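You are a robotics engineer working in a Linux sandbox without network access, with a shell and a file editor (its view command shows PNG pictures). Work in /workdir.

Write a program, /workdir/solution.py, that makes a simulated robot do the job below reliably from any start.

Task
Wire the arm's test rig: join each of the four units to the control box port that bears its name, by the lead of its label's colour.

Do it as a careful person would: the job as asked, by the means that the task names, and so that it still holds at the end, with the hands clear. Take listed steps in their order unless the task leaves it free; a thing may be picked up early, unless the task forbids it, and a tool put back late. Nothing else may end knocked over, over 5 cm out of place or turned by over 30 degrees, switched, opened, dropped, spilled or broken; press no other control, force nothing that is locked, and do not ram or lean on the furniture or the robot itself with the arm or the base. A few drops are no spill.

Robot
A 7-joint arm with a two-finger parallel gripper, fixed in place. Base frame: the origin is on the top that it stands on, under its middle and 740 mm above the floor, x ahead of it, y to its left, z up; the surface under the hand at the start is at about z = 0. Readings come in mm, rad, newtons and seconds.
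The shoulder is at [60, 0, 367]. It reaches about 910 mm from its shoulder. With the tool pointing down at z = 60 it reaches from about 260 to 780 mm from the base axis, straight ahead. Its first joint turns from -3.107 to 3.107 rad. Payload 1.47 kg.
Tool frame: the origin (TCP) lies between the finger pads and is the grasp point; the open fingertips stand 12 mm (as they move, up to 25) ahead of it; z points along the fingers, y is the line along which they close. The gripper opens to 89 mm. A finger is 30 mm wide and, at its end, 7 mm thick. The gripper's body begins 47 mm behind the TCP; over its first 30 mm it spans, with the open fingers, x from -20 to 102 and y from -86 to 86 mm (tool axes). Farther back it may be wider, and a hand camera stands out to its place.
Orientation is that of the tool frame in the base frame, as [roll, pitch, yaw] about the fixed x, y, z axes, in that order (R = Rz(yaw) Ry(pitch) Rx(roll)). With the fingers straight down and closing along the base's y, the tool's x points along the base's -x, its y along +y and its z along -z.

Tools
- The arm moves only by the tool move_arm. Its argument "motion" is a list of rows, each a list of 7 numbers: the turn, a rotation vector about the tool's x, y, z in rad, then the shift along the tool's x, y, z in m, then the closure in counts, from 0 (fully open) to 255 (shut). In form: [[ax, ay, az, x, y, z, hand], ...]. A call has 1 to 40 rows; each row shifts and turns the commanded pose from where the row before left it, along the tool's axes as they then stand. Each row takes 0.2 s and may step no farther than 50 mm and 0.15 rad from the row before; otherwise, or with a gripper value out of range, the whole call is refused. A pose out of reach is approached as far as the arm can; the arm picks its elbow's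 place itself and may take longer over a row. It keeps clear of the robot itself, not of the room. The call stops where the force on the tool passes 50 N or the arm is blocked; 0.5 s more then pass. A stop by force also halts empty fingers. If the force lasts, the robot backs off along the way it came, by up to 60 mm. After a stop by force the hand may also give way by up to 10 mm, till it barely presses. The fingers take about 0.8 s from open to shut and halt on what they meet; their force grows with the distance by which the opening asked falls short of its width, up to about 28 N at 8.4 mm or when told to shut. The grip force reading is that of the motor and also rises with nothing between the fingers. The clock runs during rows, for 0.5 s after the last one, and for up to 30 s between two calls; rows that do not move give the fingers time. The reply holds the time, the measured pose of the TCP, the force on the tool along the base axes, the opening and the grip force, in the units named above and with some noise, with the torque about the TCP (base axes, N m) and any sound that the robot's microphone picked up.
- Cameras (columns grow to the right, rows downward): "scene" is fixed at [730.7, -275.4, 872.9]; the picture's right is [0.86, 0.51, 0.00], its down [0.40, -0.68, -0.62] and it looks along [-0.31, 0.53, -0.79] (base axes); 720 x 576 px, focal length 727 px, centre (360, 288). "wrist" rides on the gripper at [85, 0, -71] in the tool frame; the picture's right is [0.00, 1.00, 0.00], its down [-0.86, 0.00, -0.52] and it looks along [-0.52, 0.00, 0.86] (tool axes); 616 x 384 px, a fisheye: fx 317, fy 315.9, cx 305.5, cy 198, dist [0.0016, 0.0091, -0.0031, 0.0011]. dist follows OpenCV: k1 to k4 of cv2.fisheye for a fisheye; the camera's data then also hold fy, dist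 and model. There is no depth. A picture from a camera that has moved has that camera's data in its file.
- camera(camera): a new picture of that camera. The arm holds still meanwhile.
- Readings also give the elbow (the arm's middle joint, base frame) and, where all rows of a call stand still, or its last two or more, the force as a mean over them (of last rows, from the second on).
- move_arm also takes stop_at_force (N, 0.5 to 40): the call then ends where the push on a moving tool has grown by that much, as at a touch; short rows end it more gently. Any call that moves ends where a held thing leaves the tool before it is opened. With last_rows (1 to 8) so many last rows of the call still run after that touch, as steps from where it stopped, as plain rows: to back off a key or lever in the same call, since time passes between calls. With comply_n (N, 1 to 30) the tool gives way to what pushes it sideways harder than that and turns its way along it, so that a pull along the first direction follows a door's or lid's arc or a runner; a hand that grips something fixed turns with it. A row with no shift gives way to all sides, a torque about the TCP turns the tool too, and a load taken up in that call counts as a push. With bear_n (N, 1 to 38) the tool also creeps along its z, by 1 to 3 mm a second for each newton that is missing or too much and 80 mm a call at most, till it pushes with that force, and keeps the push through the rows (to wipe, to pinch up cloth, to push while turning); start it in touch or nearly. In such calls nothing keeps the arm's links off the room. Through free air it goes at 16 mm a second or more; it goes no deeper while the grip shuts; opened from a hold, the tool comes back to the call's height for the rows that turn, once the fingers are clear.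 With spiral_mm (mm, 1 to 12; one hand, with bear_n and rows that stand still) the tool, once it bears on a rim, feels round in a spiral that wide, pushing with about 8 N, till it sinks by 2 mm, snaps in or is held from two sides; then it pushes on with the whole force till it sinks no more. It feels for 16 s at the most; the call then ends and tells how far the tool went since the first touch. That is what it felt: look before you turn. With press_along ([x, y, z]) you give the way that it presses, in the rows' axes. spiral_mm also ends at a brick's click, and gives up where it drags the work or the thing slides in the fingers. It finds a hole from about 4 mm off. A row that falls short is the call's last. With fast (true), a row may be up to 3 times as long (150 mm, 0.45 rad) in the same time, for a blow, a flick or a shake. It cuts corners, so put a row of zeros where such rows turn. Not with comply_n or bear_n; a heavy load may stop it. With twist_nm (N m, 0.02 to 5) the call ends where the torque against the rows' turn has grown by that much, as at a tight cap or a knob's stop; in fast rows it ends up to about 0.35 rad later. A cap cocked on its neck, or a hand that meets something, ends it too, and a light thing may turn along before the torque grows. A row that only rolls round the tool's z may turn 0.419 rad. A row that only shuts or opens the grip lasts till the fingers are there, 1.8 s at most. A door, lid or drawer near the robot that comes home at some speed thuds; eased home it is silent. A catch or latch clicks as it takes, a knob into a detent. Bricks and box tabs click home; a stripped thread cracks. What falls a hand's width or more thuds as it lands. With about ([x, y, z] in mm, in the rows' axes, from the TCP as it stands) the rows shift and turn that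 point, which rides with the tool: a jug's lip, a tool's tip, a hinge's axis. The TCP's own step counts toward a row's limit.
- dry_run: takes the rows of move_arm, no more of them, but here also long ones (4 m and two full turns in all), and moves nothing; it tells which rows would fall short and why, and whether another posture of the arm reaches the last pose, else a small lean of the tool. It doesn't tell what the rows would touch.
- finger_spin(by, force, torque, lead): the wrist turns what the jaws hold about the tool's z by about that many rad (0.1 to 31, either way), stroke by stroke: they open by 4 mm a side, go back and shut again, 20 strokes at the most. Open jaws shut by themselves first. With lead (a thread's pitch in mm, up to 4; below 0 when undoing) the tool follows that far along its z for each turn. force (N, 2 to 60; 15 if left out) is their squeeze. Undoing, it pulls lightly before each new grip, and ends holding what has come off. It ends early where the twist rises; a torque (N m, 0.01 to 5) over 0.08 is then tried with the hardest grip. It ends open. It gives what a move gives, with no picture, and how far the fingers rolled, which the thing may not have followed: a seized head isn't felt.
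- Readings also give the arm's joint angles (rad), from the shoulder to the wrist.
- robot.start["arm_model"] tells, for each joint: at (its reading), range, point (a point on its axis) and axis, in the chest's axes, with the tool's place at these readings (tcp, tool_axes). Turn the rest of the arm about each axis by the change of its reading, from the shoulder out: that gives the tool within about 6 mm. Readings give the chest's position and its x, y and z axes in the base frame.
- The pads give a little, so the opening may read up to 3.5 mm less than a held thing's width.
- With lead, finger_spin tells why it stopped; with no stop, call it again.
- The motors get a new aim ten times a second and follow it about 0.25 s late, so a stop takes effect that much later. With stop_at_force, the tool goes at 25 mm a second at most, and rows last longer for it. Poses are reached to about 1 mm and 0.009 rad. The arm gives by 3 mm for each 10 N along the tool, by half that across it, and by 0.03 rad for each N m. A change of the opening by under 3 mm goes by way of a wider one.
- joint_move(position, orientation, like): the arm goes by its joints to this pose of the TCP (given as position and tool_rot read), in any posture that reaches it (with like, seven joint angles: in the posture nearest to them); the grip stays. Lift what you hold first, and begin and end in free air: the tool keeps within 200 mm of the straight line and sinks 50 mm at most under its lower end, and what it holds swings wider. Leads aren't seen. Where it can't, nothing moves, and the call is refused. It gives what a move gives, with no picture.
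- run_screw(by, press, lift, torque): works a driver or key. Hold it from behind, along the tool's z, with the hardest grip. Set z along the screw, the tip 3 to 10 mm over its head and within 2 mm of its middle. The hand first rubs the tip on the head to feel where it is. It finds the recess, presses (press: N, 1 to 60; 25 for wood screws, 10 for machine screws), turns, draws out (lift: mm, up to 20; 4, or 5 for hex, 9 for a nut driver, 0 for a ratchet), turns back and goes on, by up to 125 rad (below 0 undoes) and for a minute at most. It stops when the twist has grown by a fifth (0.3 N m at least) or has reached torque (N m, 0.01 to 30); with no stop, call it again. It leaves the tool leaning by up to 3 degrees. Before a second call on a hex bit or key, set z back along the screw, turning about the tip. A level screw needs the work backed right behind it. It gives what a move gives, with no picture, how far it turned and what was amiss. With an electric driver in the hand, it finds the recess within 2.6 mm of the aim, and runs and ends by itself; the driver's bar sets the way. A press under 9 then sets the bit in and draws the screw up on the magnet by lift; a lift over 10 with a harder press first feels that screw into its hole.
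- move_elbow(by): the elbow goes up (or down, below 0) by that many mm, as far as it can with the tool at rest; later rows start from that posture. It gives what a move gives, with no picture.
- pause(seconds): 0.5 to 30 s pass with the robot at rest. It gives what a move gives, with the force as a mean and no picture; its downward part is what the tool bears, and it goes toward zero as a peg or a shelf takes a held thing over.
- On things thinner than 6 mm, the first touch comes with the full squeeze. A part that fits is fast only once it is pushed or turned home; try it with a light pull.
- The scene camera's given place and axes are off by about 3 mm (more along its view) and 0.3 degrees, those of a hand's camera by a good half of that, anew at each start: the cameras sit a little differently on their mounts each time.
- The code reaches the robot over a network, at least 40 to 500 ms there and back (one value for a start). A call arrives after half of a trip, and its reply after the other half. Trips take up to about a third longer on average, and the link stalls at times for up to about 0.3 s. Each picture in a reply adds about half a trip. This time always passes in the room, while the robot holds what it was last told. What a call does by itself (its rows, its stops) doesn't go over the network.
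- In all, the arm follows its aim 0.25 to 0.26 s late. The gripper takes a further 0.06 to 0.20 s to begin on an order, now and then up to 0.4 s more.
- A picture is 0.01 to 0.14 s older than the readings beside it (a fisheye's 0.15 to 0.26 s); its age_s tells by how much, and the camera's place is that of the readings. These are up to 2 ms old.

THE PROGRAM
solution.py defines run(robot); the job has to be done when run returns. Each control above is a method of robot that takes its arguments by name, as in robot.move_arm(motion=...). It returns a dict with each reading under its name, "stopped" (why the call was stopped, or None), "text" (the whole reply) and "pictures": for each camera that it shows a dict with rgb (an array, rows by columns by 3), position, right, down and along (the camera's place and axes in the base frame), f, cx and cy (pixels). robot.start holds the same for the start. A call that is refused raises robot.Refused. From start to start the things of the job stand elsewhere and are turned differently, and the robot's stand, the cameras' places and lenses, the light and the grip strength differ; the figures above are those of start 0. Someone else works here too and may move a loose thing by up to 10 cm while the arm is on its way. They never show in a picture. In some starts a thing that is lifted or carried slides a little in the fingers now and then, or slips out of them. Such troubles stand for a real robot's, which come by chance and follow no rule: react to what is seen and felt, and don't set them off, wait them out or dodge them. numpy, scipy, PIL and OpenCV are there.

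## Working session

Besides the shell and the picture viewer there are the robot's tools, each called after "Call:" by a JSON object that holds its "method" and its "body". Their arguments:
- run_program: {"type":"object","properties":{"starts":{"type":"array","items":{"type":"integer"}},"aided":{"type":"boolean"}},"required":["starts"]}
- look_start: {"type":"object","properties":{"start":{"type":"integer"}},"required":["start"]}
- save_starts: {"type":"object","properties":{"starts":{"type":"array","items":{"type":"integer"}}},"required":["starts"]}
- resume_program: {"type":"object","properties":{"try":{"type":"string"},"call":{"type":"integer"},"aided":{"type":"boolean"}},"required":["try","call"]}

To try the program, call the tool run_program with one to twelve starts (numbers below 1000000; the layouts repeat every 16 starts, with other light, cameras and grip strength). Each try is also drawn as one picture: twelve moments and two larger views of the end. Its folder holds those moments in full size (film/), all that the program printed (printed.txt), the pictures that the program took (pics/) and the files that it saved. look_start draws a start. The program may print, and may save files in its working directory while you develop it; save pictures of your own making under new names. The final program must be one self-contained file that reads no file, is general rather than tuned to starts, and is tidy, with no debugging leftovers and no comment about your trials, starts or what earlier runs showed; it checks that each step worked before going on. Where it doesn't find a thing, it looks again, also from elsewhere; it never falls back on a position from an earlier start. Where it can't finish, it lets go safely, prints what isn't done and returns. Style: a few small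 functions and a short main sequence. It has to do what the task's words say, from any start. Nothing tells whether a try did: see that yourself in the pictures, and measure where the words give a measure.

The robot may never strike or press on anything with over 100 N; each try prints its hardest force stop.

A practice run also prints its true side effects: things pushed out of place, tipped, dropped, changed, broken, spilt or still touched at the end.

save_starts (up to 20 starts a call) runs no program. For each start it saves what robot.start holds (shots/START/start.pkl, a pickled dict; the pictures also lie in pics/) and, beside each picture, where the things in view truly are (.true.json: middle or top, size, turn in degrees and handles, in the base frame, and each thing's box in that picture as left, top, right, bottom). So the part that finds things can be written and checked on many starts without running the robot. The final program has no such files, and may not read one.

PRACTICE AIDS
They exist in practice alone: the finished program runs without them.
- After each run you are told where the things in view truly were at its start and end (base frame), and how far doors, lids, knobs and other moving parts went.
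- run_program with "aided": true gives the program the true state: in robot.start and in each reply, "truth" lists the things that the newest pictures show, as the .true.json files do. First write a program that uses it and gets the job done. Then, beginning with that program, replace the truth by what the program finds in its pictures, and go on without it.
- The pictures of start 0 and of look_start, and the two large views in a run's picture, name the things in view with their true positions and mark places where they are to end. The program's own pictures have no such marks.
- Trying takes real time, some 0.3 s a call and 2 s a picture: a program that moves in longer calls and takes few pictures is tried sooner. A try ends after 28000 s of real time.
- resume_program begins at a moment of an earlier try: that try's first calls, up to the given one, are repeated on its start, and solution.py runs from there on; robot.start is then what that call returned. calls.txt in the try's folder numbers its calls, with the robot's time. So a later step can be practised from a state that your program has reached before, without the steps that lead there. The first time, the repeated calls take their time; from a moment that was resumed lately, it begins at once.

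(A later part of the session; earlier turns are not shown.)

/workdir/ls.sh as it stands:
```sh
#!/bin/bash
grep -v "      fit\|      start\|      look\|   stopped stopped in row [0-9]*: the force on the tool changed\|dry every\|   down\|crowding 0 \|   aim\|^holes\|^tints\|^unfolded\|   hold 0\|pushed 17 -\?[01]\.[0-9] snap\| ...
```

Call:
{"method": "run_program", "body": {"starts": [60006,54,58,4,7,11]}}

```text
start 60006: the program ran to its end; ended at 596 s after 289 calls; force stops 0; side effects: none; picture: runs/026_start60006/film.png
truly, at the start (base frame, mm): red lead middle [54.0, -422.0, 4.0]; red plug middle [127.0, -325.0, 8.0], turned -59.0 degrees; red plug middle [173.0, -403.0, 8.0], turned -59.0 degrees; blue lead middle [75.0, -221.0, 3.0]; blue plug middle [189.0, -185.0, 8.0], turned -95.0 degrees; blue plug middle [182.0, -275.0, 8.0], turned -95.0 degrees; yellow lead middle [-40.0, -688.0, 3.0]; yellow plug middle [77.0, -722.0, 8.0], turned -84.0 degrees; yellow plug middle [68.0, -632.0, 8.0], turned -84.0 degrees; green lead middle [73.0, -534.0, 5.0]; green plug middle [197.0, -553.0, 8.0], turned -56.0 degrees; green plug middle [147.0, -479.0, 8.0], turned -56.0 degrees
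truly, at the end (base frame, mm): red lead middle [131.0, -330.0, 26.0]; red plug middle [222.0, -195.0, 45.0], turned -89.0 degrees; red plug middle [222.0, -428.0, 45.0], turned -89.0 degrees; blue lead middle [114.0, -343.0, 22.0]; blue plug middle [221.0, -285.0, 45.0], turned -90.0 degrees; yellow lead middle [113.0, -565.0, 25.0]; yellow plug middle [223.0, -615.0, 45.0], turned -90.0 degrees; green lead middle [156.0, -550.0, 37.0]; green plug middle [222.0, -705.0, 45.0], turned -92.0 degrees; green plug middle [222.0, -472.0, 45.0], turned -90.0 degrees
truly, parts that move: left wardrobe door turns from 0 (shut) to 100 (open) degrees: 0 at the start, 0 to 0 on the way, 0 at the end
All four leads are plugged in.

start 54: the program ran to its end; ended at 472 s after 276 calls; force stops 0; side effects: none; picture: runs/026_start54/film.png
truly, at the start (base frame, mm): red lead middle [54.0, -422.0, 4.0]; red plug middle [127.0, -325.0, 8.0], turned -59.0 degrees; red plug middle [173.0, -403.0, 8.0], turned -59.0 degrees; blue lead middle [75.0, -221.0, 3.0]; blue plug middle [189.0, -185.0, 8.0], turned -95.0 degrees; blue plug middle [182.0, -275.0, 8.0], turned -95.0 degrees; yellow lead middle [-40.0, -688.0, 3.0]; yellow plug middle [76.0, -722.0, 8.0], turned -84.0 degrees; yellow plug middle [68.0, -632.0, 8.0], turned -84.0 degrees; green lead middle [73.0, -534.0, 5.0]; green plug middle [197.0, -553.0, 8.0], turned -56.0 degrees; green plug middle [147.0, -479.0, 8.0], turned -56.0 degrees
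truly, at the end (base frame, mm): red lead middle [131.0, -330.0, 25.0]; red plug middle [222.0, -195.0, 45.0], turned -89.0 degrees; red plug middle [222.0, -428.0, 45.0], turned -90.0 degrees; blue lead middle [114.0, -343.0, 22.0]; blue plug middle [221.0, -285.0, 45.0], turned -90.0 degrees; blue plug middle [220.0, -384.0, 44.0], turned -90.0 degrees; yellow lead middle [113.0, -565.0, 25.0]; yellow plug middle [223.0, -615.0, 45.0], turned -90.0 degrees; yellow plug middle [223.0, -516.0, 45.0], turned -90.0 degrees; green lead middle [156.0, -550.0, 37.0]; green plug middle [222.0, -705.0, 45.0], turned -91.0 degrees; green plug middle [222.0, -472.0, 45.0], turned -90.0 degrees
truly, parts that move: left wardrobe door turns from 0 (shut) to 100 (open) degrees: 0 at the start, 0 to 0 on the way, 0 at the end
All four leads are plugged in.

start 58: the program ran to its end; ended at 559 s after 305 calls; force stops 0; side effects: none; picture: runs/026_start58/film.png
truly, at the start (base frame, mm): red lead middle [475.0, 84.0, 5.0]; red plug middle [433.0, 197.0, 8.0], turned -3.0 degrees; red plug middle [523.0, 195.0, 8.0], turned -1.0 degrees; blue lead middle [235.0, 153.0, 3.0]; blue plug middle [206.0, 269.0, 8.0], turned -8.0 degrees; blue plug middle [296.0, 255.0, 8.0], turned -8.0 degrees; yellow lead middle [607.0, 124.0, 4.0]; yellow plug middle [709.0, 190.0, 8.0], turned -35.0 degrees; yellow plug middle [635.0, 242.0, 8.0], turned -35.0 degrees; green lead middle [552.0, 163.0, 4.0]; green plug middle [581.0, 280.0, 8.0], turned 7.0 degrees; green plug middle [492.0, 268.0, 8.0], turned 7.0 degrees
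truly, at the end (base frame, mm): red lead middle [311.0, 225.0, 24.0]; red plug middle [195.0, 322.0, 45.0], turned 1.0 degrees; red plug middle [428.0, 322.0, 45.0], turned 0.0 degrees; blue lead middle [321.0, 219.0, 22.0]; blue plug middle [285.0, 321.0, 45.0], turned 0.0 degrees; blue plug middle [384.0, 321.0, 45.0], turned 0.0 degrees; yellow lead middle [569.0, 218.0, 38.0]; yellow plug middle [516.0, 323.0, 45.0], turned 0.0 degrees; yellow plug middle [615.0, 323.0, 45.0], turned 163.0 degrees; green lead middle [587.0, 226.0, 20.0]; green plug middle [705.0, 322.0, 44.0], turned 0.0 degrees; green plug middle [472.0, 322.0, 45.0], turned 0.0 degrees
Setback: no way was found to draw the red plug into the open.
All four leads are plugged in.

start 4: the program ran to its end; ended at 551 s after 314 calls; force stops 0; side effects: none; picture: runs/026_start4/film.png
truly, at the start (base frame, mm): red lead middle [383.0, 100.0, 4.0]; red plug middle [327.0, 210.0, 8.0], turned 7.0 degrees; red plug middle [417.0, 215.0, 8.0], turned 5.0 degrees; blue lead middle [257.0, 111.0, 3.0]; blue plug middle [181.0, 203.0, 8.0], turned 17.0 degrees; blue plug middle [267.0, 230.0, 8.0], turned 17.0 degrees; yellow lead middle [734.0, 165.0, 3.0]; yellow plug middle [787.0, 274.0, 8.0], turned -4.0 degrees; yellow plug middle [697.0, 280.0, 8.0], turned -4.0 degrees; green lead middle [401.0, 152.0, 3.0]; green plug middle [461.0, 257.0, 8.0], turned -7.0 degrees; green plug middle [372.0, 268.0, 8.0], turned -8.0 degrees
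truly, at the end (base frame, mm): red lead middle [311.0, 225.0, 24.0]; red plug middle [195.0, 322.0, 45.0], turned 0.0 degrees; red plug middle [428.0, 322.0, 45.0], turned 0.0 degrees; blue lead middle [335.0, 213.0, 22.0]; blue plug middle [285.0, 321.0, 45.0], turned 0.0 degrees; blue plug middle [384.0, 321.0, 45.0], turned 0.0 degrees; yellow lead middle [564.0, 213.0, 23.0]; yellow plug middle [615.0, 323.0, 45.0], turned 0.0 degrees; yellow plug middle [516.0, 323.0, 45.0], turned 0.0 degrees; green lead middle [588.0, 226.0, 22.0]; green plug middle [705.0, 322.0, 45.0], turned 0.0 degrees; green plug middle [472.0, 322.0, 45.0], turned 0.0 degrees
truly, parts that move: left wardrobe door turns from 0 (shut) to 100 (open) degrees: 0 at the start, 0 to 0 on the way, 0 at the end
All four leads are plugged in.

start 7: the program ran to its end; ended at 532 s after 301 calls; force stops 0; side effects: none; picture: runs/026_start7/film.png
truly, at the start (base frame, mm): red lead middle [313.0, 150.0, 4.0]; red plug middle [338.0, 273.0, 8.0], turned -35.0 degrees; red plug middle [412.0, 213.0, 8.0], turned -30.0 degrees; blue lead middle [284.0, 128.0, 3.0]; blue plug middle [187.0, 197.0, 8.0], turned 35.0 degrees; blue plug middle [262.0, 247.0, 8.0], turned 28.0 degrees; yellow lead middle [595.0, 78.0, 3.0]; yellow plug middle [692.0, 150.0, 8.0], turned -32.0 degrees; yellow plug middle [616.0, 197.0, 8.0], turned -32.0 degrees; green lead middle [559.0, 179.0, 8.0]; green plug middle [599.0, 293.0, 8.0], turned 3.0 degrees; green plug middle [510.0, 287.0, 8.0], turned 3.0 degrees
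truly, at the end (base frame, mm): red lead middle [312.0, 225.0, 22.0]; red plug middle [195.0, 322.0, 45.0], turned 0.0 degrees; red plug middle [428.0, 322.0, 45.0], turned 0.0 degrees; blue lead middle [330.0, 218.0, 38.0]; blue plug middle [384.0, 321.0, 45.0], turned 0.0 degrees; blue plug middle [285.0, 321.0, 45.0], turned 129.0 degrees; yellow lead middle [564.0, 213.0, 22.0]; yellow plug middle [615.0, 323.0, 44.0], turned 0.0 degrees; yellow plug middle [516.0, 323.0, 45.0], turned 0.0 degrees; green lead middle [588.0, 226.0, 24.0]; green plug middle [705.0, 322.0, 45.0], turned 0.0 degrees; green plug middle [472.0, 322.0, 45.0], turned 0.0 degrees
Setback: the hand's way was blocked.
All four leads are plugged in.

start 11: the program ran to its end; ended at 3285 s after 2061 calls; force stops 0; side effects: none; picture: runs/026_start11/film.png
truly, at the start (base frame, mm): red lead middle [426.0, -6.0, 3.0]; red plug middle [355.0, 92.0, 8.0], turned 14.0 degrees; red plug middle [442.0, 114.0, 8.0], turned 14.0 degrees; blue lead middle [239.0, -45.0, 3.0]; blue plug middle [178.0, 58.0, 8.0], turned 9.0 degrees; blue plug middle [267.0, 72.0, 8.0], turned 9.0 degrees; yellow lead middle [642.0, 34.0, 3.0]; yellow plug middle [716.0, 131.0, 8.0], turned -15.0 degrees; yellow plug middle [629.0, 154.0, 8.0], turned -16.0 degrees; green lead middle [584.0, 68.0, 4.0]; green plug middle [574.0, 188.0, 8.0], turned 25.0 degrees; green plug middle [495.0, 150.0, 8.0], turned 26.0 degrees
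truly, at the end (base frame, mm): red lead middle [312.0, 126.0, 22.0]; red plug middle [195.0, 222.0, 45.0], turned 0.0 degrees; red plug middle [428.0, 222.0, 45.0], turned 0.0 degrees; blue lead middle [335.0, 113.0, 23.0]; blue plug middle [285.0, 221.0, 45.0], turned 0.0 degrees; blue plug middle [384.0, 221.0, 45.0], turned 0.0 degrees; yellow lead middle [562.0, 121.0, 21.0]; yellow plug middle [615.0, 222.0, 45.0], turned 0.0 degrees; yellow plug middle [516.0, 223.0, 45.0], turned 0.0 degrees; green lead middle [587.0, 128.0, 17.0]; green plug middle [705.0, 222.0, 45.0], turned -1.0 degrees; green plug middle [472.0, 222.0, 45.0], turned 0.0 degrees
truly, parts that move: left wardrobe door turns from 0 (shut) to 100 (open) degrees: 0 at the start, 0 to 0 on the way, 0 at the end
Setback: the yellow plug did not go in.
Setback: no way was found to draw the yellow plug into the open.
Setback: the yellow plug did not go in.
Setback: the yellow plug did not go in.
Setback: the yellow plug did not go in.
Setback: the yellow plug did not go in.
Setback: the yellow plug did not go in.
Setback: the yellow plug did not go in.
Setback: the yellow plug did not go in.
Setback: the yellow plug did not go in.
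Setback: the yellow plug did not go in.
Setback: the yellow plug did not go in.
Setback: the yellow plug did not go in.
Setback: the yellow plug did not go in.
Setback: the yellow plug did not go in.
Setback: the yellow plug did not go in.
Setback: the yellow plug did not go in.
Setback: the yellow plug did not go in.
Setback: the yellow plug did not go in.
Setback: the yellow plug did not go in.
Setback: the yellow cable could not be drawn.
Setback: the yellow plug did not go in.
Setback: the yellow plug did not go in.
Setback: the yellow plug did not go in.
Setback: the yellow cable could not be drawn.
Setback: the yellow plug did not go in.
Setback: the yellow plug did not go in.
Setback: the yellow cable could not be drawn.
All four leads are plugged in.
```

```bash
cd /workdir && ls && wc -l src/*.py && ./ls.sh 026_start11 200 | head -120
```

```text
base.py
build.py
dv.py
e1.py
e2.py
e3.py
e4.py
ed.py
lg.sh
lib0.py
ls.sh
mont.py
pics
runs
shots
sol.py
solution.py
src
src_014
src_018
src_024
start0
t1.py
t2.py
t3.py
t4.py
t5.py
t6.py
t7.py
t8.py
t9.py
v
x1.py
x2.py
x3.py
x4.py
x5.py
   79 src/a_head.py
   59 src/b_pic.py
  124 src/c_rig.py
  147 src/cc_plugs.py
  125 src/d_arm.py
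   57 src/dd_bench.py
   49 src/e_survey.py
  347 src/f_act.py
  987 total
fit [ 1.23  1.48 -0.48 -1.03  1.18  0.52] rms 0.13 [451.2 235.7   0. ] 89.92 [[0.1, -255.1], [0.0, -165.1], [-0.1, -66.1], [-0.0, -22.0], [0.0, 22.1], [-0.0, 66.0], [-0.0, 165.0], [0.1, 255.1]] [126, 
step 33.4 red [445.33 113.02] 101 22 0 0.74
step 78.5 red [355.8   92.82] 115 255 0 0.78
step 132.4 green [498.44 149.58] 111 -22 0 0.68
step 176.6 green [578.76 187.95] 111 -255 0 0.67
   pushed 17 4.3 None [-4.34  0.19  0.08] [-1.9, 0.1, 0.7] 16.2 210.5 roll 0.002 0.0
   pushed 27 0.3 snap [-0.34  0.49 -0.02] [-2.9, -1.2, 0.7] 16.2 213.9 roll -0.002 0.0
step 224.2 blue [268.11  73.27] 99 66 0 0.72
   crowding 40 [25, 33, 40]
   plans 28 703
   tow blue [275.58  25.07   4.5 ] 101 [357.85 -31.78   4.5 ] 139
   shut 2.9 27.7 [-0.3, 0.1, -0.6]
      seat yellow 1.5 -0.27
      seat yellow -3.0 -0.23
      seat blue -3.0 -0.23
      seat blue 0.5 -0.24
step 282.7 blue [323.17   5.48] 134 66 1 0.8
step 332.6 blue [225.2   23.73] 161 165 0 0.7
step 379.5 yellow [716.37 129.07] 71 -66 0 0.68
   plans 28 1261
   tow yellow [699.4   67.77   4.5 ] 78 [748.13  56.6    4.5 ] 117
   shut 3.6 27.8 [-0.4, -0.8, -0.2]
step 419.0 yellow [720.8  164.55] 51 -66 1 0.67
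      held 0.75 [-1.62 10.55] 5.1 [-11.14  -0.    20.65]
   pushed 17 15.0 None [-14.99   0.8   -0.76] [-0.7, 0.5, 1.7] 16.4 461.6 roll 0.002 0.0
      held 0.82 [-1.62 15.42] 7.4 [-11.14  -0.    20.65]
Setback: the yellow plug did not go in.
step 481.9 yellow [490.4  131.67] 142 -66 2 0.68
   plans 28 1349
   tow yellow [564.3   31.82   4.5 ] 122 [657.14 -51.88   4.5 ] 134
   shut 3.3 27.8 [1.0, 0.2, 0.7]
step 520.2 yellow [736.14 109.72] 86 -165 0 0.75
      seat yellow -3.0 -0.23
step 584.4 yellow [607.6   78.96] 159 -66 3 0.78
   plans 0 0
Setback: no way was found to draw the yellow plug into the open.
step 596.4 yellow [602.72  79.96] 145 -66 4 0.71
   crowding 57 [28, 44, 57]
   plans 28 532
   tow yellow [626.23  45.28   4.5 ] 110 [663.75  12.24   4.5 ] 135
   shut 2.7 28.3 [0.2, -0.2, 0.0]
step 636.0 yellow [620.05   3.8 ] 178 -66 5 0.81
      held 0.54 [-1.63 -0.81] -0.4 [-11.18   0.    19.66]
   pushed 17 11.9 None [-11.88  -0.25   0.1 ] [0.7, -1.9, -0.5] 16.1 681.4 roll -0.002 0.0
      held 0.55 [-1.63 -1.63] -0.8 [-11.18   0.    19.66]
   pushed 17 12.0 None [-11.97  -1.68   2.07] [1.2, -0.9, 0.0] 16.1 687.9 roll 0.003 0.0
      held 0.54 [-1.63 -0.81] -0.4 [-11.18   0.    19.66]
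   pushed 17 12.0 None [-12.04  -1.37  -2.68] [1.0, -1.4, -0.1] 16.1 694.4 roll 0.003 0.0
      held 0.54 [-1.63 -0.81] -0.4 [-11.18   0.    19.66]
   pushed 17 12.1 None [-12.11   1.3   -0.46] [0.1, -1.2, -0.6] 16.1 705.9 roll 0.003 0.0
      held 0.55 [-1.63 -0.81] -0.4 [-11.18   0.    19.66]
   pushed 17 11.7 None [-11.67  -2.52   1.43] [-0.3, -1.5, 0.2] 16.1 712.0 roll -0.003 0.0
Setback: the yellow plug did not go in.
step 731.3 yellow [468.62 113.65] -83 -66 6 0.59
   hold 4
   plans 28 790
   tow yellow [486.21  71.51   4.5 ] 140 [521.92  36.52   4.5 ] 128
   shut 2.6 27.8 [0.9, 0.3, -0.3]
step 766.1 yellow [488.4   75.47] 138 -66 7 0.63
   plans 28 778
   tow yellow [558.59  17.9    4.5 ] 144 [581.85 -26.37   4.5 ] 131
   shut 3.2 28.4 [0.1, 0.2, -0.6]
step 793.1 yellow [515.85  42.66] 140 -66 8 0.69
      held 0.55 [-1.63 -0.82] -0.4 [-10.71   0.    19.88]
   pushed 17 12.3 None [-12.3   -0.53   0.3 ] [-0.2, -2.2, -0.1] 16.3 829.9 roll 0.006 0.0
      held 0.55 [-1.63  0.  ] 0.0 [-10.71   0.    19.88]
   pushed 17 12.4 None [-12.45  -0.08   3.15] [-0.5, -1.4, 0.5] 16.3 837.8 roll 0.003 0.0
      held 0.55 [-1.63 -0.82] -0.4 [-10.71   0.    19.88]
   pushed 17 12.5 None [-12.48  -1.07  -1.86] [0.6, -2.2, -0.7] 16.3 844.4 roll 0.002 0.0
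      held 0.55 [-1.63  0.  ] 0.0 [-10.71   0.    19.88]
   pushed 17 12.4 None [-12.36   1.1    1.46] [0.6, -2.7, 0.1] 16.3 851.6 roll 0.003 0.0
      held 0.56 [-1.63 -0.82] -0.4 [-10.71   0.    19.88]
   pushed 17 12.5 None [-12.5   -2.47   0.24] [-0.1, -1.2, -0.1] 16.3 860.8 roll 0.003 0.0
Setback: the yellow plug did not go in.
      seat yellow -2.0 -0.23
step 897.3 yellow [469.9  112.98] 99 -66 9 0.65
      held 0.55 [-1.62 -1.62] -0.8 [-12.17   0.    19.74]
   pushed 17 11.3 None [-11.33  -0.01  -0.37] [1.6, -2.1, -0.2] 16.1 932.9 roll -0.005 0.0
      held 0.55 [-1.62 -1.62] -0.8 [-12.17   0.    19.74]
   pushed 17 11.1 None [-11.11  -1.42   1.5 ] [-0.4, -2.5, 0.6] 16.1 944.3 roll -0.003 0.0
      held 0.56 [-1.62 -1.62] -0.8 [-12.17   0.    19.74]
   pushed 17 11.1 None [-11.09  -0.79  -2.46] [-0.8, -2.0, 0.1] 16.1 952.8 roll -0.002 0.0
      held 0.55 [-1.62 -1.62] -0.8 [-12.17   0.    19.74]
   pushed 17 11.2 None [-11.22   1.13   0.36] [-0.7, -1.5, 1.2] 16.1 961.2 roll -0.002 0.0
      held 0.56 [-1.62 -1.62] -0.8 [-12.17   0.    19.74]
   pushed 17 11.1 None [-11.13  -2.39  -0.35] [0.3, -1.4, -0.8] 16.1 969.8 roll 0.003 0.0
Setback: the yellow plug did not go in.
step 989.0 yellow [471.9  111.76] 111 -66 10 0.62
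      held 0.55 [-1.63 -1.63] -0.8 [-11.11   0.    19.79]
   pushed 17 11.3 None [-11.31  -0.7    0.73] [0.6, -1.0, 0.3] 15.9 1024.7 roll -0.003 0.0
      held 0.56 [-1.63 -1.63] -0.8 [-11.11   0.    19.79]
   pushed 17 10.8 None [-10.77   0.3    2.42] [-0.5, -1.9, 1.2] 15.9 1032.3 roll 0.0 0.0
      held 0.55 [-1.63 -1.63] -0.8 [-11.11   0.    19.79]
   pushed 17 11.1 None [-11.05  -0.75  -1.49] [0.6, -0.7, -1.1] 15.9 1039.7 roll 0.004 0.0
      held 0.55 [-1.63 -1.63] -0.8 [-11.11   0.    19.79]
   pushed 17 11.3 None [-11.3    1.26  -1.18] [0.5, -1.9, -0.3] 15.9 1046.3 roll 0.005 0.0
      held 0.55 [-1.63 -1.63] -0.8 [-11.11   0.    19.79]
   pushed 17 11.3 None [-11.28  -1.96   0.48] [0.6, -1.5, 0.0] 15.9 1056.7 roll 0.008 0.0
Setback: the yellow plug did not go in.
step 1075.4 yellow [479.47 113.14] 90 -66 11 0.64
   plans 28 743
   tow yellow [520.14  30.39   4.5 ] 116 [542.2  -14.48   4.5 ] 116
   shut 3.3 27.3 [0.0, 1.1, 0.0]
step 1100.2 yellow [497.62  65.6 ] 106 -66 12 0.7
      held 0.55 [-1.63 -2.44] -1.2 [-11.31  -0.    19.45]
   pushed 17 11.4 None [-11.44   0.13   0.14] [0.1, -1.0, -0.3] 16.0 1132.4 roll -0.003 0.0
      held 0.55 [-1.63 -2.44] -1.2 [-11.31  -0.    19.45]
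   pushed 17 11.3 None [-11.27  -0.36   2.53] [0.2, -1.3, 0.8] 16.0 1138.9 roll 0.002 0.0
      held 0.55 [-1.63 -2.44] -1.2 [-11.31  -0.    19.45]
   pushed 17 11.7 None [-11.7   -1.79  -1.54] [0.7, -1.6, -0.2] 16.0 1146.5 roll 0.002 0.0
      held 0.55 [-1.63 -2.44] -1.2 [-11.31  -0.    19.45]
   pushed 17 11.6 None [-11.62   1.57  -0.05] [0.0, -1.5, 0.0] 16.0 1153.1 roll -0.002 0.0
      held 0.55 [-1.63 -2.44] -1.2 [-11.31  -0.    19.45]
   pushed 17 11.5 None [-11.48  -2.59   0.15] [0.8, -1.2, -0.7] 16.0 1159.7 roll 0.003 0.0
Setback: the yellow plug did not go in.
step 1178.7 yellow [470.78 112.64] 99 -66 13 0.59
      held 0.55 [-1.62 -2.43] -1.2 [-12.19  -0.    19.44]
   pushed 17 11.1 None [-11.06   0.92   0.56] [0.6, -0.3, -0.5] 16.0 1214.0 roll 0.005 0.0
      held 0.56 [-1.62 -2.43] -1.2 [-12.19  -0.    19.44]
   pushed 17 11.4 None [-11.43   0.29   1.16] [-0.7, -1.4, -1.2] 16.0 1220.7 roll 0.003 0.0
```

```bash
cd /workdir && cat src/f_act.py
```

```text
# ---------------------------------------------------------------- plugging in

def hold_with(lean, camera_ahead):
    """The tool's pose in a lying plug's frame: fingertips just on the table, leaning toward the tip."""
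    position = np.array([-4 - 27 * np.sin(lean), 0, 24.5 * np.cos(lean) + 15 * abs(np.sin(lean)) - BODY[2] / 2])
    return Pose(position, hand_axes(np.pi, -lean) if camera_ahead else hand_axes(0, lean))


# The lean keeps the hand's body off the motors.
HOLDS = [hold_with(lean, camera_ahead) for camera_ahead in (False, True) for lean in (0.28, 0.4, 0.12, 0.54)]


def tool_at(socket, hold, gap, left=0.0, up=0.0):
    """The tool's pose that has a held plug a gap short of home, rolled a little if that eases the reach."""
    place = np.array([-BODY[0] / 2 - gap, left, up])
    rolls = [Rotation.from_euler("x", roll).as_matrix() for roll in sorted(np.linspace(-0.07, 0.07, 29), key=abs)]
    return min((socket.pose.then(Pose(place, roll)).then(hold) for roll in rolls), key=strain)


def travel(arm, bench, goal, height=110.0, margin=4.0, **options):
    path = bench.route(arm.pose, goal, height, margin)
    if path is None or not arm.move(*path, rest=2, **options):
        raise Failed("the hand's way was blocked")


def can_grasp(arm, bench, grasp, *onward):
    """Whether the hand has room and reach to come down to a pose, and reach to go on from there."""
    path = strain(grasp) < 5 and all(0.12 < twist(pose) < 4.8 for pose in (grasp, *onward)) \
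        and bench.clearance(grasp) > 4 and bench.route(arm.pose, grasp, 160)
    return bool(path) and arm.reaches(*path, *onward)


def serves(arm, bench, hold, plug, socket):
    """Whether a hold suits both the plug as it lies and its socket."""
    grasp = plug.pose.then(hold)
    carry = bench.clearance(tool_at(socket, hold, 0)) > 0 and bench.route(grasp, tool_at(socket, hold, TIP + 8), 92, 0)
    return bool(carry) and can_grasp(arm, bench, grasp, *carry, tool_at(socket, hold, -8))


def pinch(arm, grasp, least, most):
    """Come down to the table round a thing and shut the fingers; tells whether its width is as expected."""
    if arm.move(grasp.shifted(20 * UP), step=5.0, rest=1, stop_at_force=3.5):
        arm.settle(grasp.shifted(20 * UP), 0.8)
        arm.move(grasp.shifted(-3 * UP), step=3.0, stop_at_force=3.5)
    log("   down", arm.pose.position - grasp.position, arm.reply["force"])  # DEV
    if arm.pose.position[2] < grasp.position[2] + 4:
        arm.grip(0)
    log("   shut", arm.width, arm.reply["gripper_force"], arm.reply["force"])  # DEV
    if least < arm.width < most:
        return True
    let_go(arm)
    return False


def let_go(arm):
    arm.grip(OPENING)
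    arm.move(arm.pose.shifted(45 * UP))


def pick_up(arm, bench, plug, hold):
    """Look closely at a plug and take it; gives the hold as it came out, or None if the plug is not free."""
    pics = []
    for height in (125, 50):
        travel(arm, bench, eased(plug.pose.then(hold).shifted(height * UP)))
        pics.append(arm.look())
        found = find_plugs(pics[-1], bench.row, plug.colour, near=plug.pose.position)
        if not found or abs(wrap(found[0].heading - plug.heading)) > 0.5:
            return None
        plug.pose = found[0].pose
    grasp = plug.pose.then(hold)
    if is_covered(pics, plug.colour, plug.pose, 8) or not bench.is_clear(arm.pose, grasp, margin=2) \
            or not pinch(arm, grasp, BODY[1] - 2, BODY[1] + 1.5):
        return None
    return Pose(plug.pose.inverse().apply(arm.pose.position) * [1, 0, 1], hold.axes)


def push_home(arm, socket, hold, left=0.0, up=0.0):
    """Push the held plug into a socket, harder once it has entered; tells whether it snapped in."""
    for force in (17, 27):
        arm.move(tool_at(socket, hold, -force, left, up), step=2.0, stop_at_force=force)
        gap = (tool_at(socket, hold, 0).position - arm.pose.position) @ socket.pose.axes[:, 0]
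        log("   pushed", force, round(gap, 1), arm.reply.get("heard"), (arm.pose.position - tool_at(socket, hold, 0).position) @ socket.pose.axes, arm.reply["force"], arm.width, arm.reply["time"], "roll", round(arm.pose.axes[2, 1], 3), round(tool_at(socket, hold, 0).axes[2, 1], 3))  # DEV
        if "snap" in arm.reply.get("heard", ""):
            return True
        if gap > 8:
            return False
    return gap < 2


def insert(arm, bench, socket, gripped):
    """Carry the gripped plug to its socket and push it home; tells whether it went in."""
    travel(arm, bench, tool_at(socket, gripped, TIP + 8), 92, 0, step=20.0, stop_at_force=12)
    for left, up in ((0, 0.5), (0, 2.2), (0, -1.5), (1.8, 0.5), (-1.8, 0.5)):
        hold = seen_hold(arm.look(), socket.colour, gripped) if arm.width > 10 else None
        if hold is None:
            return False
        arm.move(tool_at(socket, hold, TIP + 4, left, up), rest=1)
        arm.settle(tool_at(socket, hold, TIP + 4, left, up))
        log("   aim", (arm.pose.position - tool_at(socket, hold, 0).position) @ bench.row.axes)  # DEV
        if push_home(arm, socket, hold, left, up):
            return True
        arm.move(tool_at(socket, hold, TIP + 8), step=10.0, rest=2)
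    return False


def release_at(arm, bench, socket):
    """Let go of a plug in its socket, draw back till the camera sees it and note whether it sits home."""
    arm.grip(OPENING - 2)
    back = max(30, 25 + bench.row.inverse().then(arm.pose).then(MOUNT).position[0])
    arm.move(arm.pose.shifted(30 * UP - 4 * bench.inward), arm.pose.shifted(50 * UP - back * bench.inward), rest=2)
    gap, score = seating(arm.look(), socket)
    socket.filled = score > SURE and gap < SEATED
    arm.grip(OPENING)


def plug_in(arm, bench, view, plug, socket):
    """Bring a plug into a socket; tells whether the plug lay free to be taken."""
    hold = next((hold for hold in HOLDS if serves(arm, bench, hold, plug, socket)), None)
    log("   hold", hold and [h is hold for h in HOLDS].index(True))  # DEV
    hold = hold and pick_up(arm, bench, plug, hold)
    if not hold:
        return False
    try:
        if not insert(arm, bench, socket, hold):
            raise Failed(f"the {plug.colour} plug did not go in")
    except Failed:
        if arm.width > 10:
            put_down(arm, bench, view, plug.colour, hold)
        raise
    release_at(arm, bench, socket)
    if not socket.filled:
        inspect(arm, bench, 0.3)
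    if not socket.filled:
        raise Failed(f"the {plug.colour} plug did not stay home")
    return True


def reseat(arm, bench, socket, gap):
    """Take hold of a plug that stands out of its socket and push it home."""
    hold = HOLDS[0]
    travel(arm, bench, tool_at(socket, hold, gap).shifted(25 * UP), margin=0)
    arm.settle(tool_at(socket, hold, gap).shifted(25 * UP))
    if arm.move(tool_at(socket, hold, gap), step=3.0, stop_at_force=4):
        arm.grip(0)
        if abs(arm.width - BODY[1]) < 2:
            push_home(arm, socket, hold)
    release_at(arm, bench, socket)


# ---------------------------------------------------------------- moving a plug into the open

def room_map(pic, bench, colour):
    """A function that gives the least distance of some places from the other leads."""
    points = table_map(bench.row)
    distance = 2 * ndimage.distance_transform_edt(pic.sample(pic.others(colour), points) < 0.3)

    def room(places):
        index = (bench.row.inverse().apply(places).reshape(-1, 3)[:, :2] + 460) / 2
        return ndimage.map_coordinates(distance, index.T, order=0).min()
    return room


def resting_merit(bench, room, pose):
    """How good a level pose is for a plug to lie in: free of leads, in easy reach, facing the rig."""
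    inward, left, _ = bench.row.inverse().apply(pose.position)
    if not (-330 < inward < -60 and -280 < left < 210):
        return -np.inf
    turn = abs(wrap(heading_of(pose.axes[:, 0]) - bench.heading))
    radius = np.linalg.norm(pose.position[:2] - SHOULDER)
    return min(room(pose.apply([-3, 0, 0])), 40) - 8 * max(0.0, turn - 0.8) \
        - 0.3 * max(0.0, inward + 120) - 0.7 * abs(radius - np.clip(radius, 260, 670))


def within_slack(bench, colour, place, used=0.0):
    return all(np.linalg.norm(place - s.pose.apply([-40, 0, 0])) < CABLE_SPAN - used
               for s in bench.sockets if s.filled and s.colour == colour)


def cable_grip(bench, pics, room, colour, pose):
    """Where to pinch a cable at a pose on it, a little aside if a finger needs the room, and how good that is."""
    def footing(grip):
        return min(room(grip.apply(grid([-19, -9, 1, 11], [-16, 16], [0]))), 10)

    grip = max((pose.then(flat_pose([0, aside, 0], 0)) for aside in (0, -6, 6)), key=footing)
    doubts = is_covered(pics, colour, grip, 12) + (not lies_low(pics, colour, pose)) \
        + sum(np.linalg.norm(place - grip.position) < 12 for place in bench.pinched)
    log("      start", grip.position[:2], round(room(grip.position)), footing(grip), doubts)  # DEV
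    return grip, min(room(grip.position), 20) + 2.5 * footing(grip) - 22 * doubts - strain(grip)


def tow_plans(bench, pics, plug):
    """Ways to draw a plug into the open by its cable, best first: where to hold it and where to end."""
    room = room_map(pics[-1], bench, plug.colour)
    cable = max((trace_cable(pics[-1], end) for end in (plug, plug.turned())), key=len)
    plans = []
    for i, pose in list(enumerate(cable))[::2]:
        start, worth = cable_grip(bench, pics, room, plug.colour, pose)
        link = plug.pose.position - start.position
        length = np.linalg.norm(link)
        worth += np.random.uniform(0, 6) - 0.06 * abs(length - 65)
        for swing, distance in grid(np.arange(-1.6, 1.7, 0.2), np.arange(50, 200, 25)).reshape(-1, 2):
            end = flat_pose(start.position, heading_of(link) - swing).apply([-distance, 0, 0])
            lag = 2 * np.arctan(np.tan(swing / 2) * np.exp(-distance / length))
            end = flat_pose(end, heading_of(link) - swing + lag)
            merit = resting_merit(bench, room, end.then(flat_pose([length, 0, 0], 0)))
            if merit > -np.inf and within_slack(bench, plug.colour, end.position, 8 * i) and not strain(end) \
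                    and bench.row.inverse().apply(end.position)[0] > -400:
                plans.append((worth + merit - 0.05 * distance, start, end))
    log("   plans", len(cable), len(plans))  # DEV
    return [plan[1:] for plan in sorted(plans, key=lambda plan: -plan[0])]


def tow(arm, bench, view, plug):
    """Draw a plug that is covered, hemmed in or out of reach into the open by its cable."""
    inward, left, _ = bench.row.inverse().apply(plug.pose.position)
    target = bench.row.apply([min(inward + 10, -60), np.clip(left, -200, 130), 0])
    travel(arm, bench, arm.viewing(target, bench.heading, -0.2, 330))
    refused = []
    for start, end in tow_plans(bench, [view, arm.look()], plug)[:600]:
        for hold in hold_with(0.1, False), hold_with(-0.1, True):
            grasp, drop = (pose.at_least(BODY[2] / 2).then(hold) for pose in (start, end))
            path = [grasp.shifted(8 * UP), drop.shifted(8 * UP), drop.shifted(2 * UP)]
            if refused.count(id(start)) > 2 or abs(twist(drop) - twist(grasp)) > 2 \
                    or min(twist(grasp), twist(drop)) < 0.3 or not bench.is_clear(grasp, *path):
                continue
            if not can_grasp(arm, bench, grasp, *path):
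                refused.append(id(start))
                continue
            log("   tow", plug.colour, start.position, round(np.degrees(heading_of(start.axes[:, 0]))), end.position, round(np.degrees(heading_of(end.axes[:, 0]))))  # DEV
            bench.pinched.append(start.position)
            travel(arm, bench, grasp.shifted(50 * UP))
            if not pinch(arm, grasp, 0.5, 9) or not arm.move(*path, step=10.0, stop_at_force=7):
                raise Failed(f"the {plug.colour} cable could not be drawn")
            let_go(arm)
            return
    raise Failed(f"no way was found to draw the {plug.colour} plug into the open")


def put_down(arm, bench, view, colour, hold):
    """Lay the held plug on a free part of the table."""
    room = room_map(view, bench, colour)
    spots = [flat_pose(place, bench.heading) for place in table_map(bench.row)[::6, ::6].reshape(-1, 3)
             if np.linalg.norm(place - arm.pose.position) < 200 and within_slack(bench, colour, place)]
    here = arm.pose.position
    spot = max(spots, key=lambda s: resting_merit(bench, room, s) - 0.06 * np.linalg.norm(s.position - here))
    travel(arm, bench, spot.then(hold).shifted(22 * UP), 90, step=20.0, stop_at_force=12)
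    arm.move(spot.then(hold).shifted(UP), step=4.0, stop_at_force=3.5)
    let_go(arm)


# ---------------------------------------------------------------- the job

def inspect(arm, bench, lean):
    """Look at all sockets, two at a time, note which are filled and push home what is out or askew."""
    for pair in zip(bench.sockets[::2], bench.sockets[1::2]):
        middle = (pair[0].pose.position + pair[1].pose.position) / 2 - BODY[0] / 2 * bench.inward
        travel(arm, bench, arm.viewing(middle, bench.heading, lean, 200))
        pic = arm.look()
        for socket in pair:
            gap, score = seating(pic, socket)
            socket.filled = score > STRAIGHT and gap < SEATED
            if score > FAINT and not socket.filled:
                reseat(arm, bench, socket, gap)


def pair_up(bench, view, colour):
    """A lead's loose plugs with their sockets, left with left; the shorter way first, unless it is crowded."""
    sockets = sorted((s for s in bench.sockets if s.colour == colour and not s.filled), key=bench.left_of)
    least = SURE - 0.06 * min((s.tries for s in sockets), default=0)
    plugs = sorted(find_plugs(view, bench.row, colour, len(sockets), least=least), key=bench.left_of)
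    if len(plugs) < 2:
        return [(plug, min(sockets, key=lambda s: abs(bench.left_of(s) - bench.left_of(plug)))) for plug in plugs]
    ways = np.subtract.outer(list(map(bench.left_of, plugs)), list(map(bench.left_of, sockets)))
    crowded = (ways[1, 0] < 50, ways[0, 1] > -50)       # it would end next to the other plug, or beyond it
    return [(plugs[i], sockets[i]) for i in sorted((0, 1), key=lambda i: (crowded[i], abs(ways[i, i])))]


def rise(arm, bench, viewpoint=(0, 0)):
    """Go up to a view of the table, and undo any drift of the arm's posture."""
    goal = overview(bench.row, *viewpoint)
    if not arm.move(*bench.route(arm.pose, goal, 110) or [arm.pose.at_least(goal.position[2])]):
        straight = Pose(goal.position, arm.pose.axes)       # an arm that is folded up can still go outward
        if bench.is_clear(arm.pose, straight):
            arm.move(straight)
    if arm.pose.position[2] < 150:
        raise Failed("the hand could not be raised")
    arm.unfold(goal)


def next_job(bench, view):
    """The next plug and its socket: lead by lead, wide loops first, and last what keeps failing."""
    def rank(colour):
        sockets = [socket for socket in bench.sockets if socket.colour == colour]
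        return sum(socket.tries for socket in sockets) // 6, -np.ptp([bench.left_of(s) for s in sockets]) // 20

    for colour in sorted(COLOURS, key=rank):
        jobs = pair_up(bench, view, colour)
        if jobs:
            return min(jobs, key=lambda job: job[1].tries // 3)
    return None


def next_step(arm, bench, viewpoint):
    """Look over the table and plug in the next plug, or draw it into the open if it is not free."""
    rise(arm, bench, viewpoint)
    view = arm.look()
    job = next_job(bench, view)
    if job is None:
        inspect(arm, bench, 0.3)
        for socket in bench.sockets:
            socket.tries += not socket.filled
        raise Failed("no loose plug was found")
    plug, socket = job
    log("step", arm.reply["time"], plug.colour, plug.pose.position[:2], round(np.degrees(plug.heading)), round(bench.left_of(socket)), socket.tries, round(plug.score, 2))  # DEV
    socket.tries += 1
    if socket.tries % 4 == 0 or not plug_in(arm, bench, view, plug, socket):
        tow(arm, bench, view, plug)


def wire(arm, bench):
    """Plug in until an inspection finds every socket filled; after a setback, look from elsewhere."""
    setbacks = 0
    for step in range(1, 61):
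        try:
            if step % 6 == 0 or not bench.unwired():
                inspect(arm, bench, 0.4)
                if not bench.unwired():
                    return
            next_step(arm, bench, VIEWPOINTS[setbacks % len(VIEWPOINTS)])
        except (Failed, arm.robot.Refused) as failure:
            print(f"Setback: {failure}.")
            let_go(arm)
            setbacks += 1


def run(robot):
    arm = Arm(robot)
    try:
        bench = Bench(*survey(arm))
        arm.grip(OPENING)
        wire(arm, bench)
        print(f"Not done: these leads are not fully plugged in: {', '.join(bench.unwired())}." if bench.unwired()
              else "All four leads are plugged in.")
        rise(arm, bench)
        log("END", arm.reply["time"])  # DEV
    except (Failed, robot.Refused) as failure:
        print(f"Stopped with the job unfinished: {failure}.")
```

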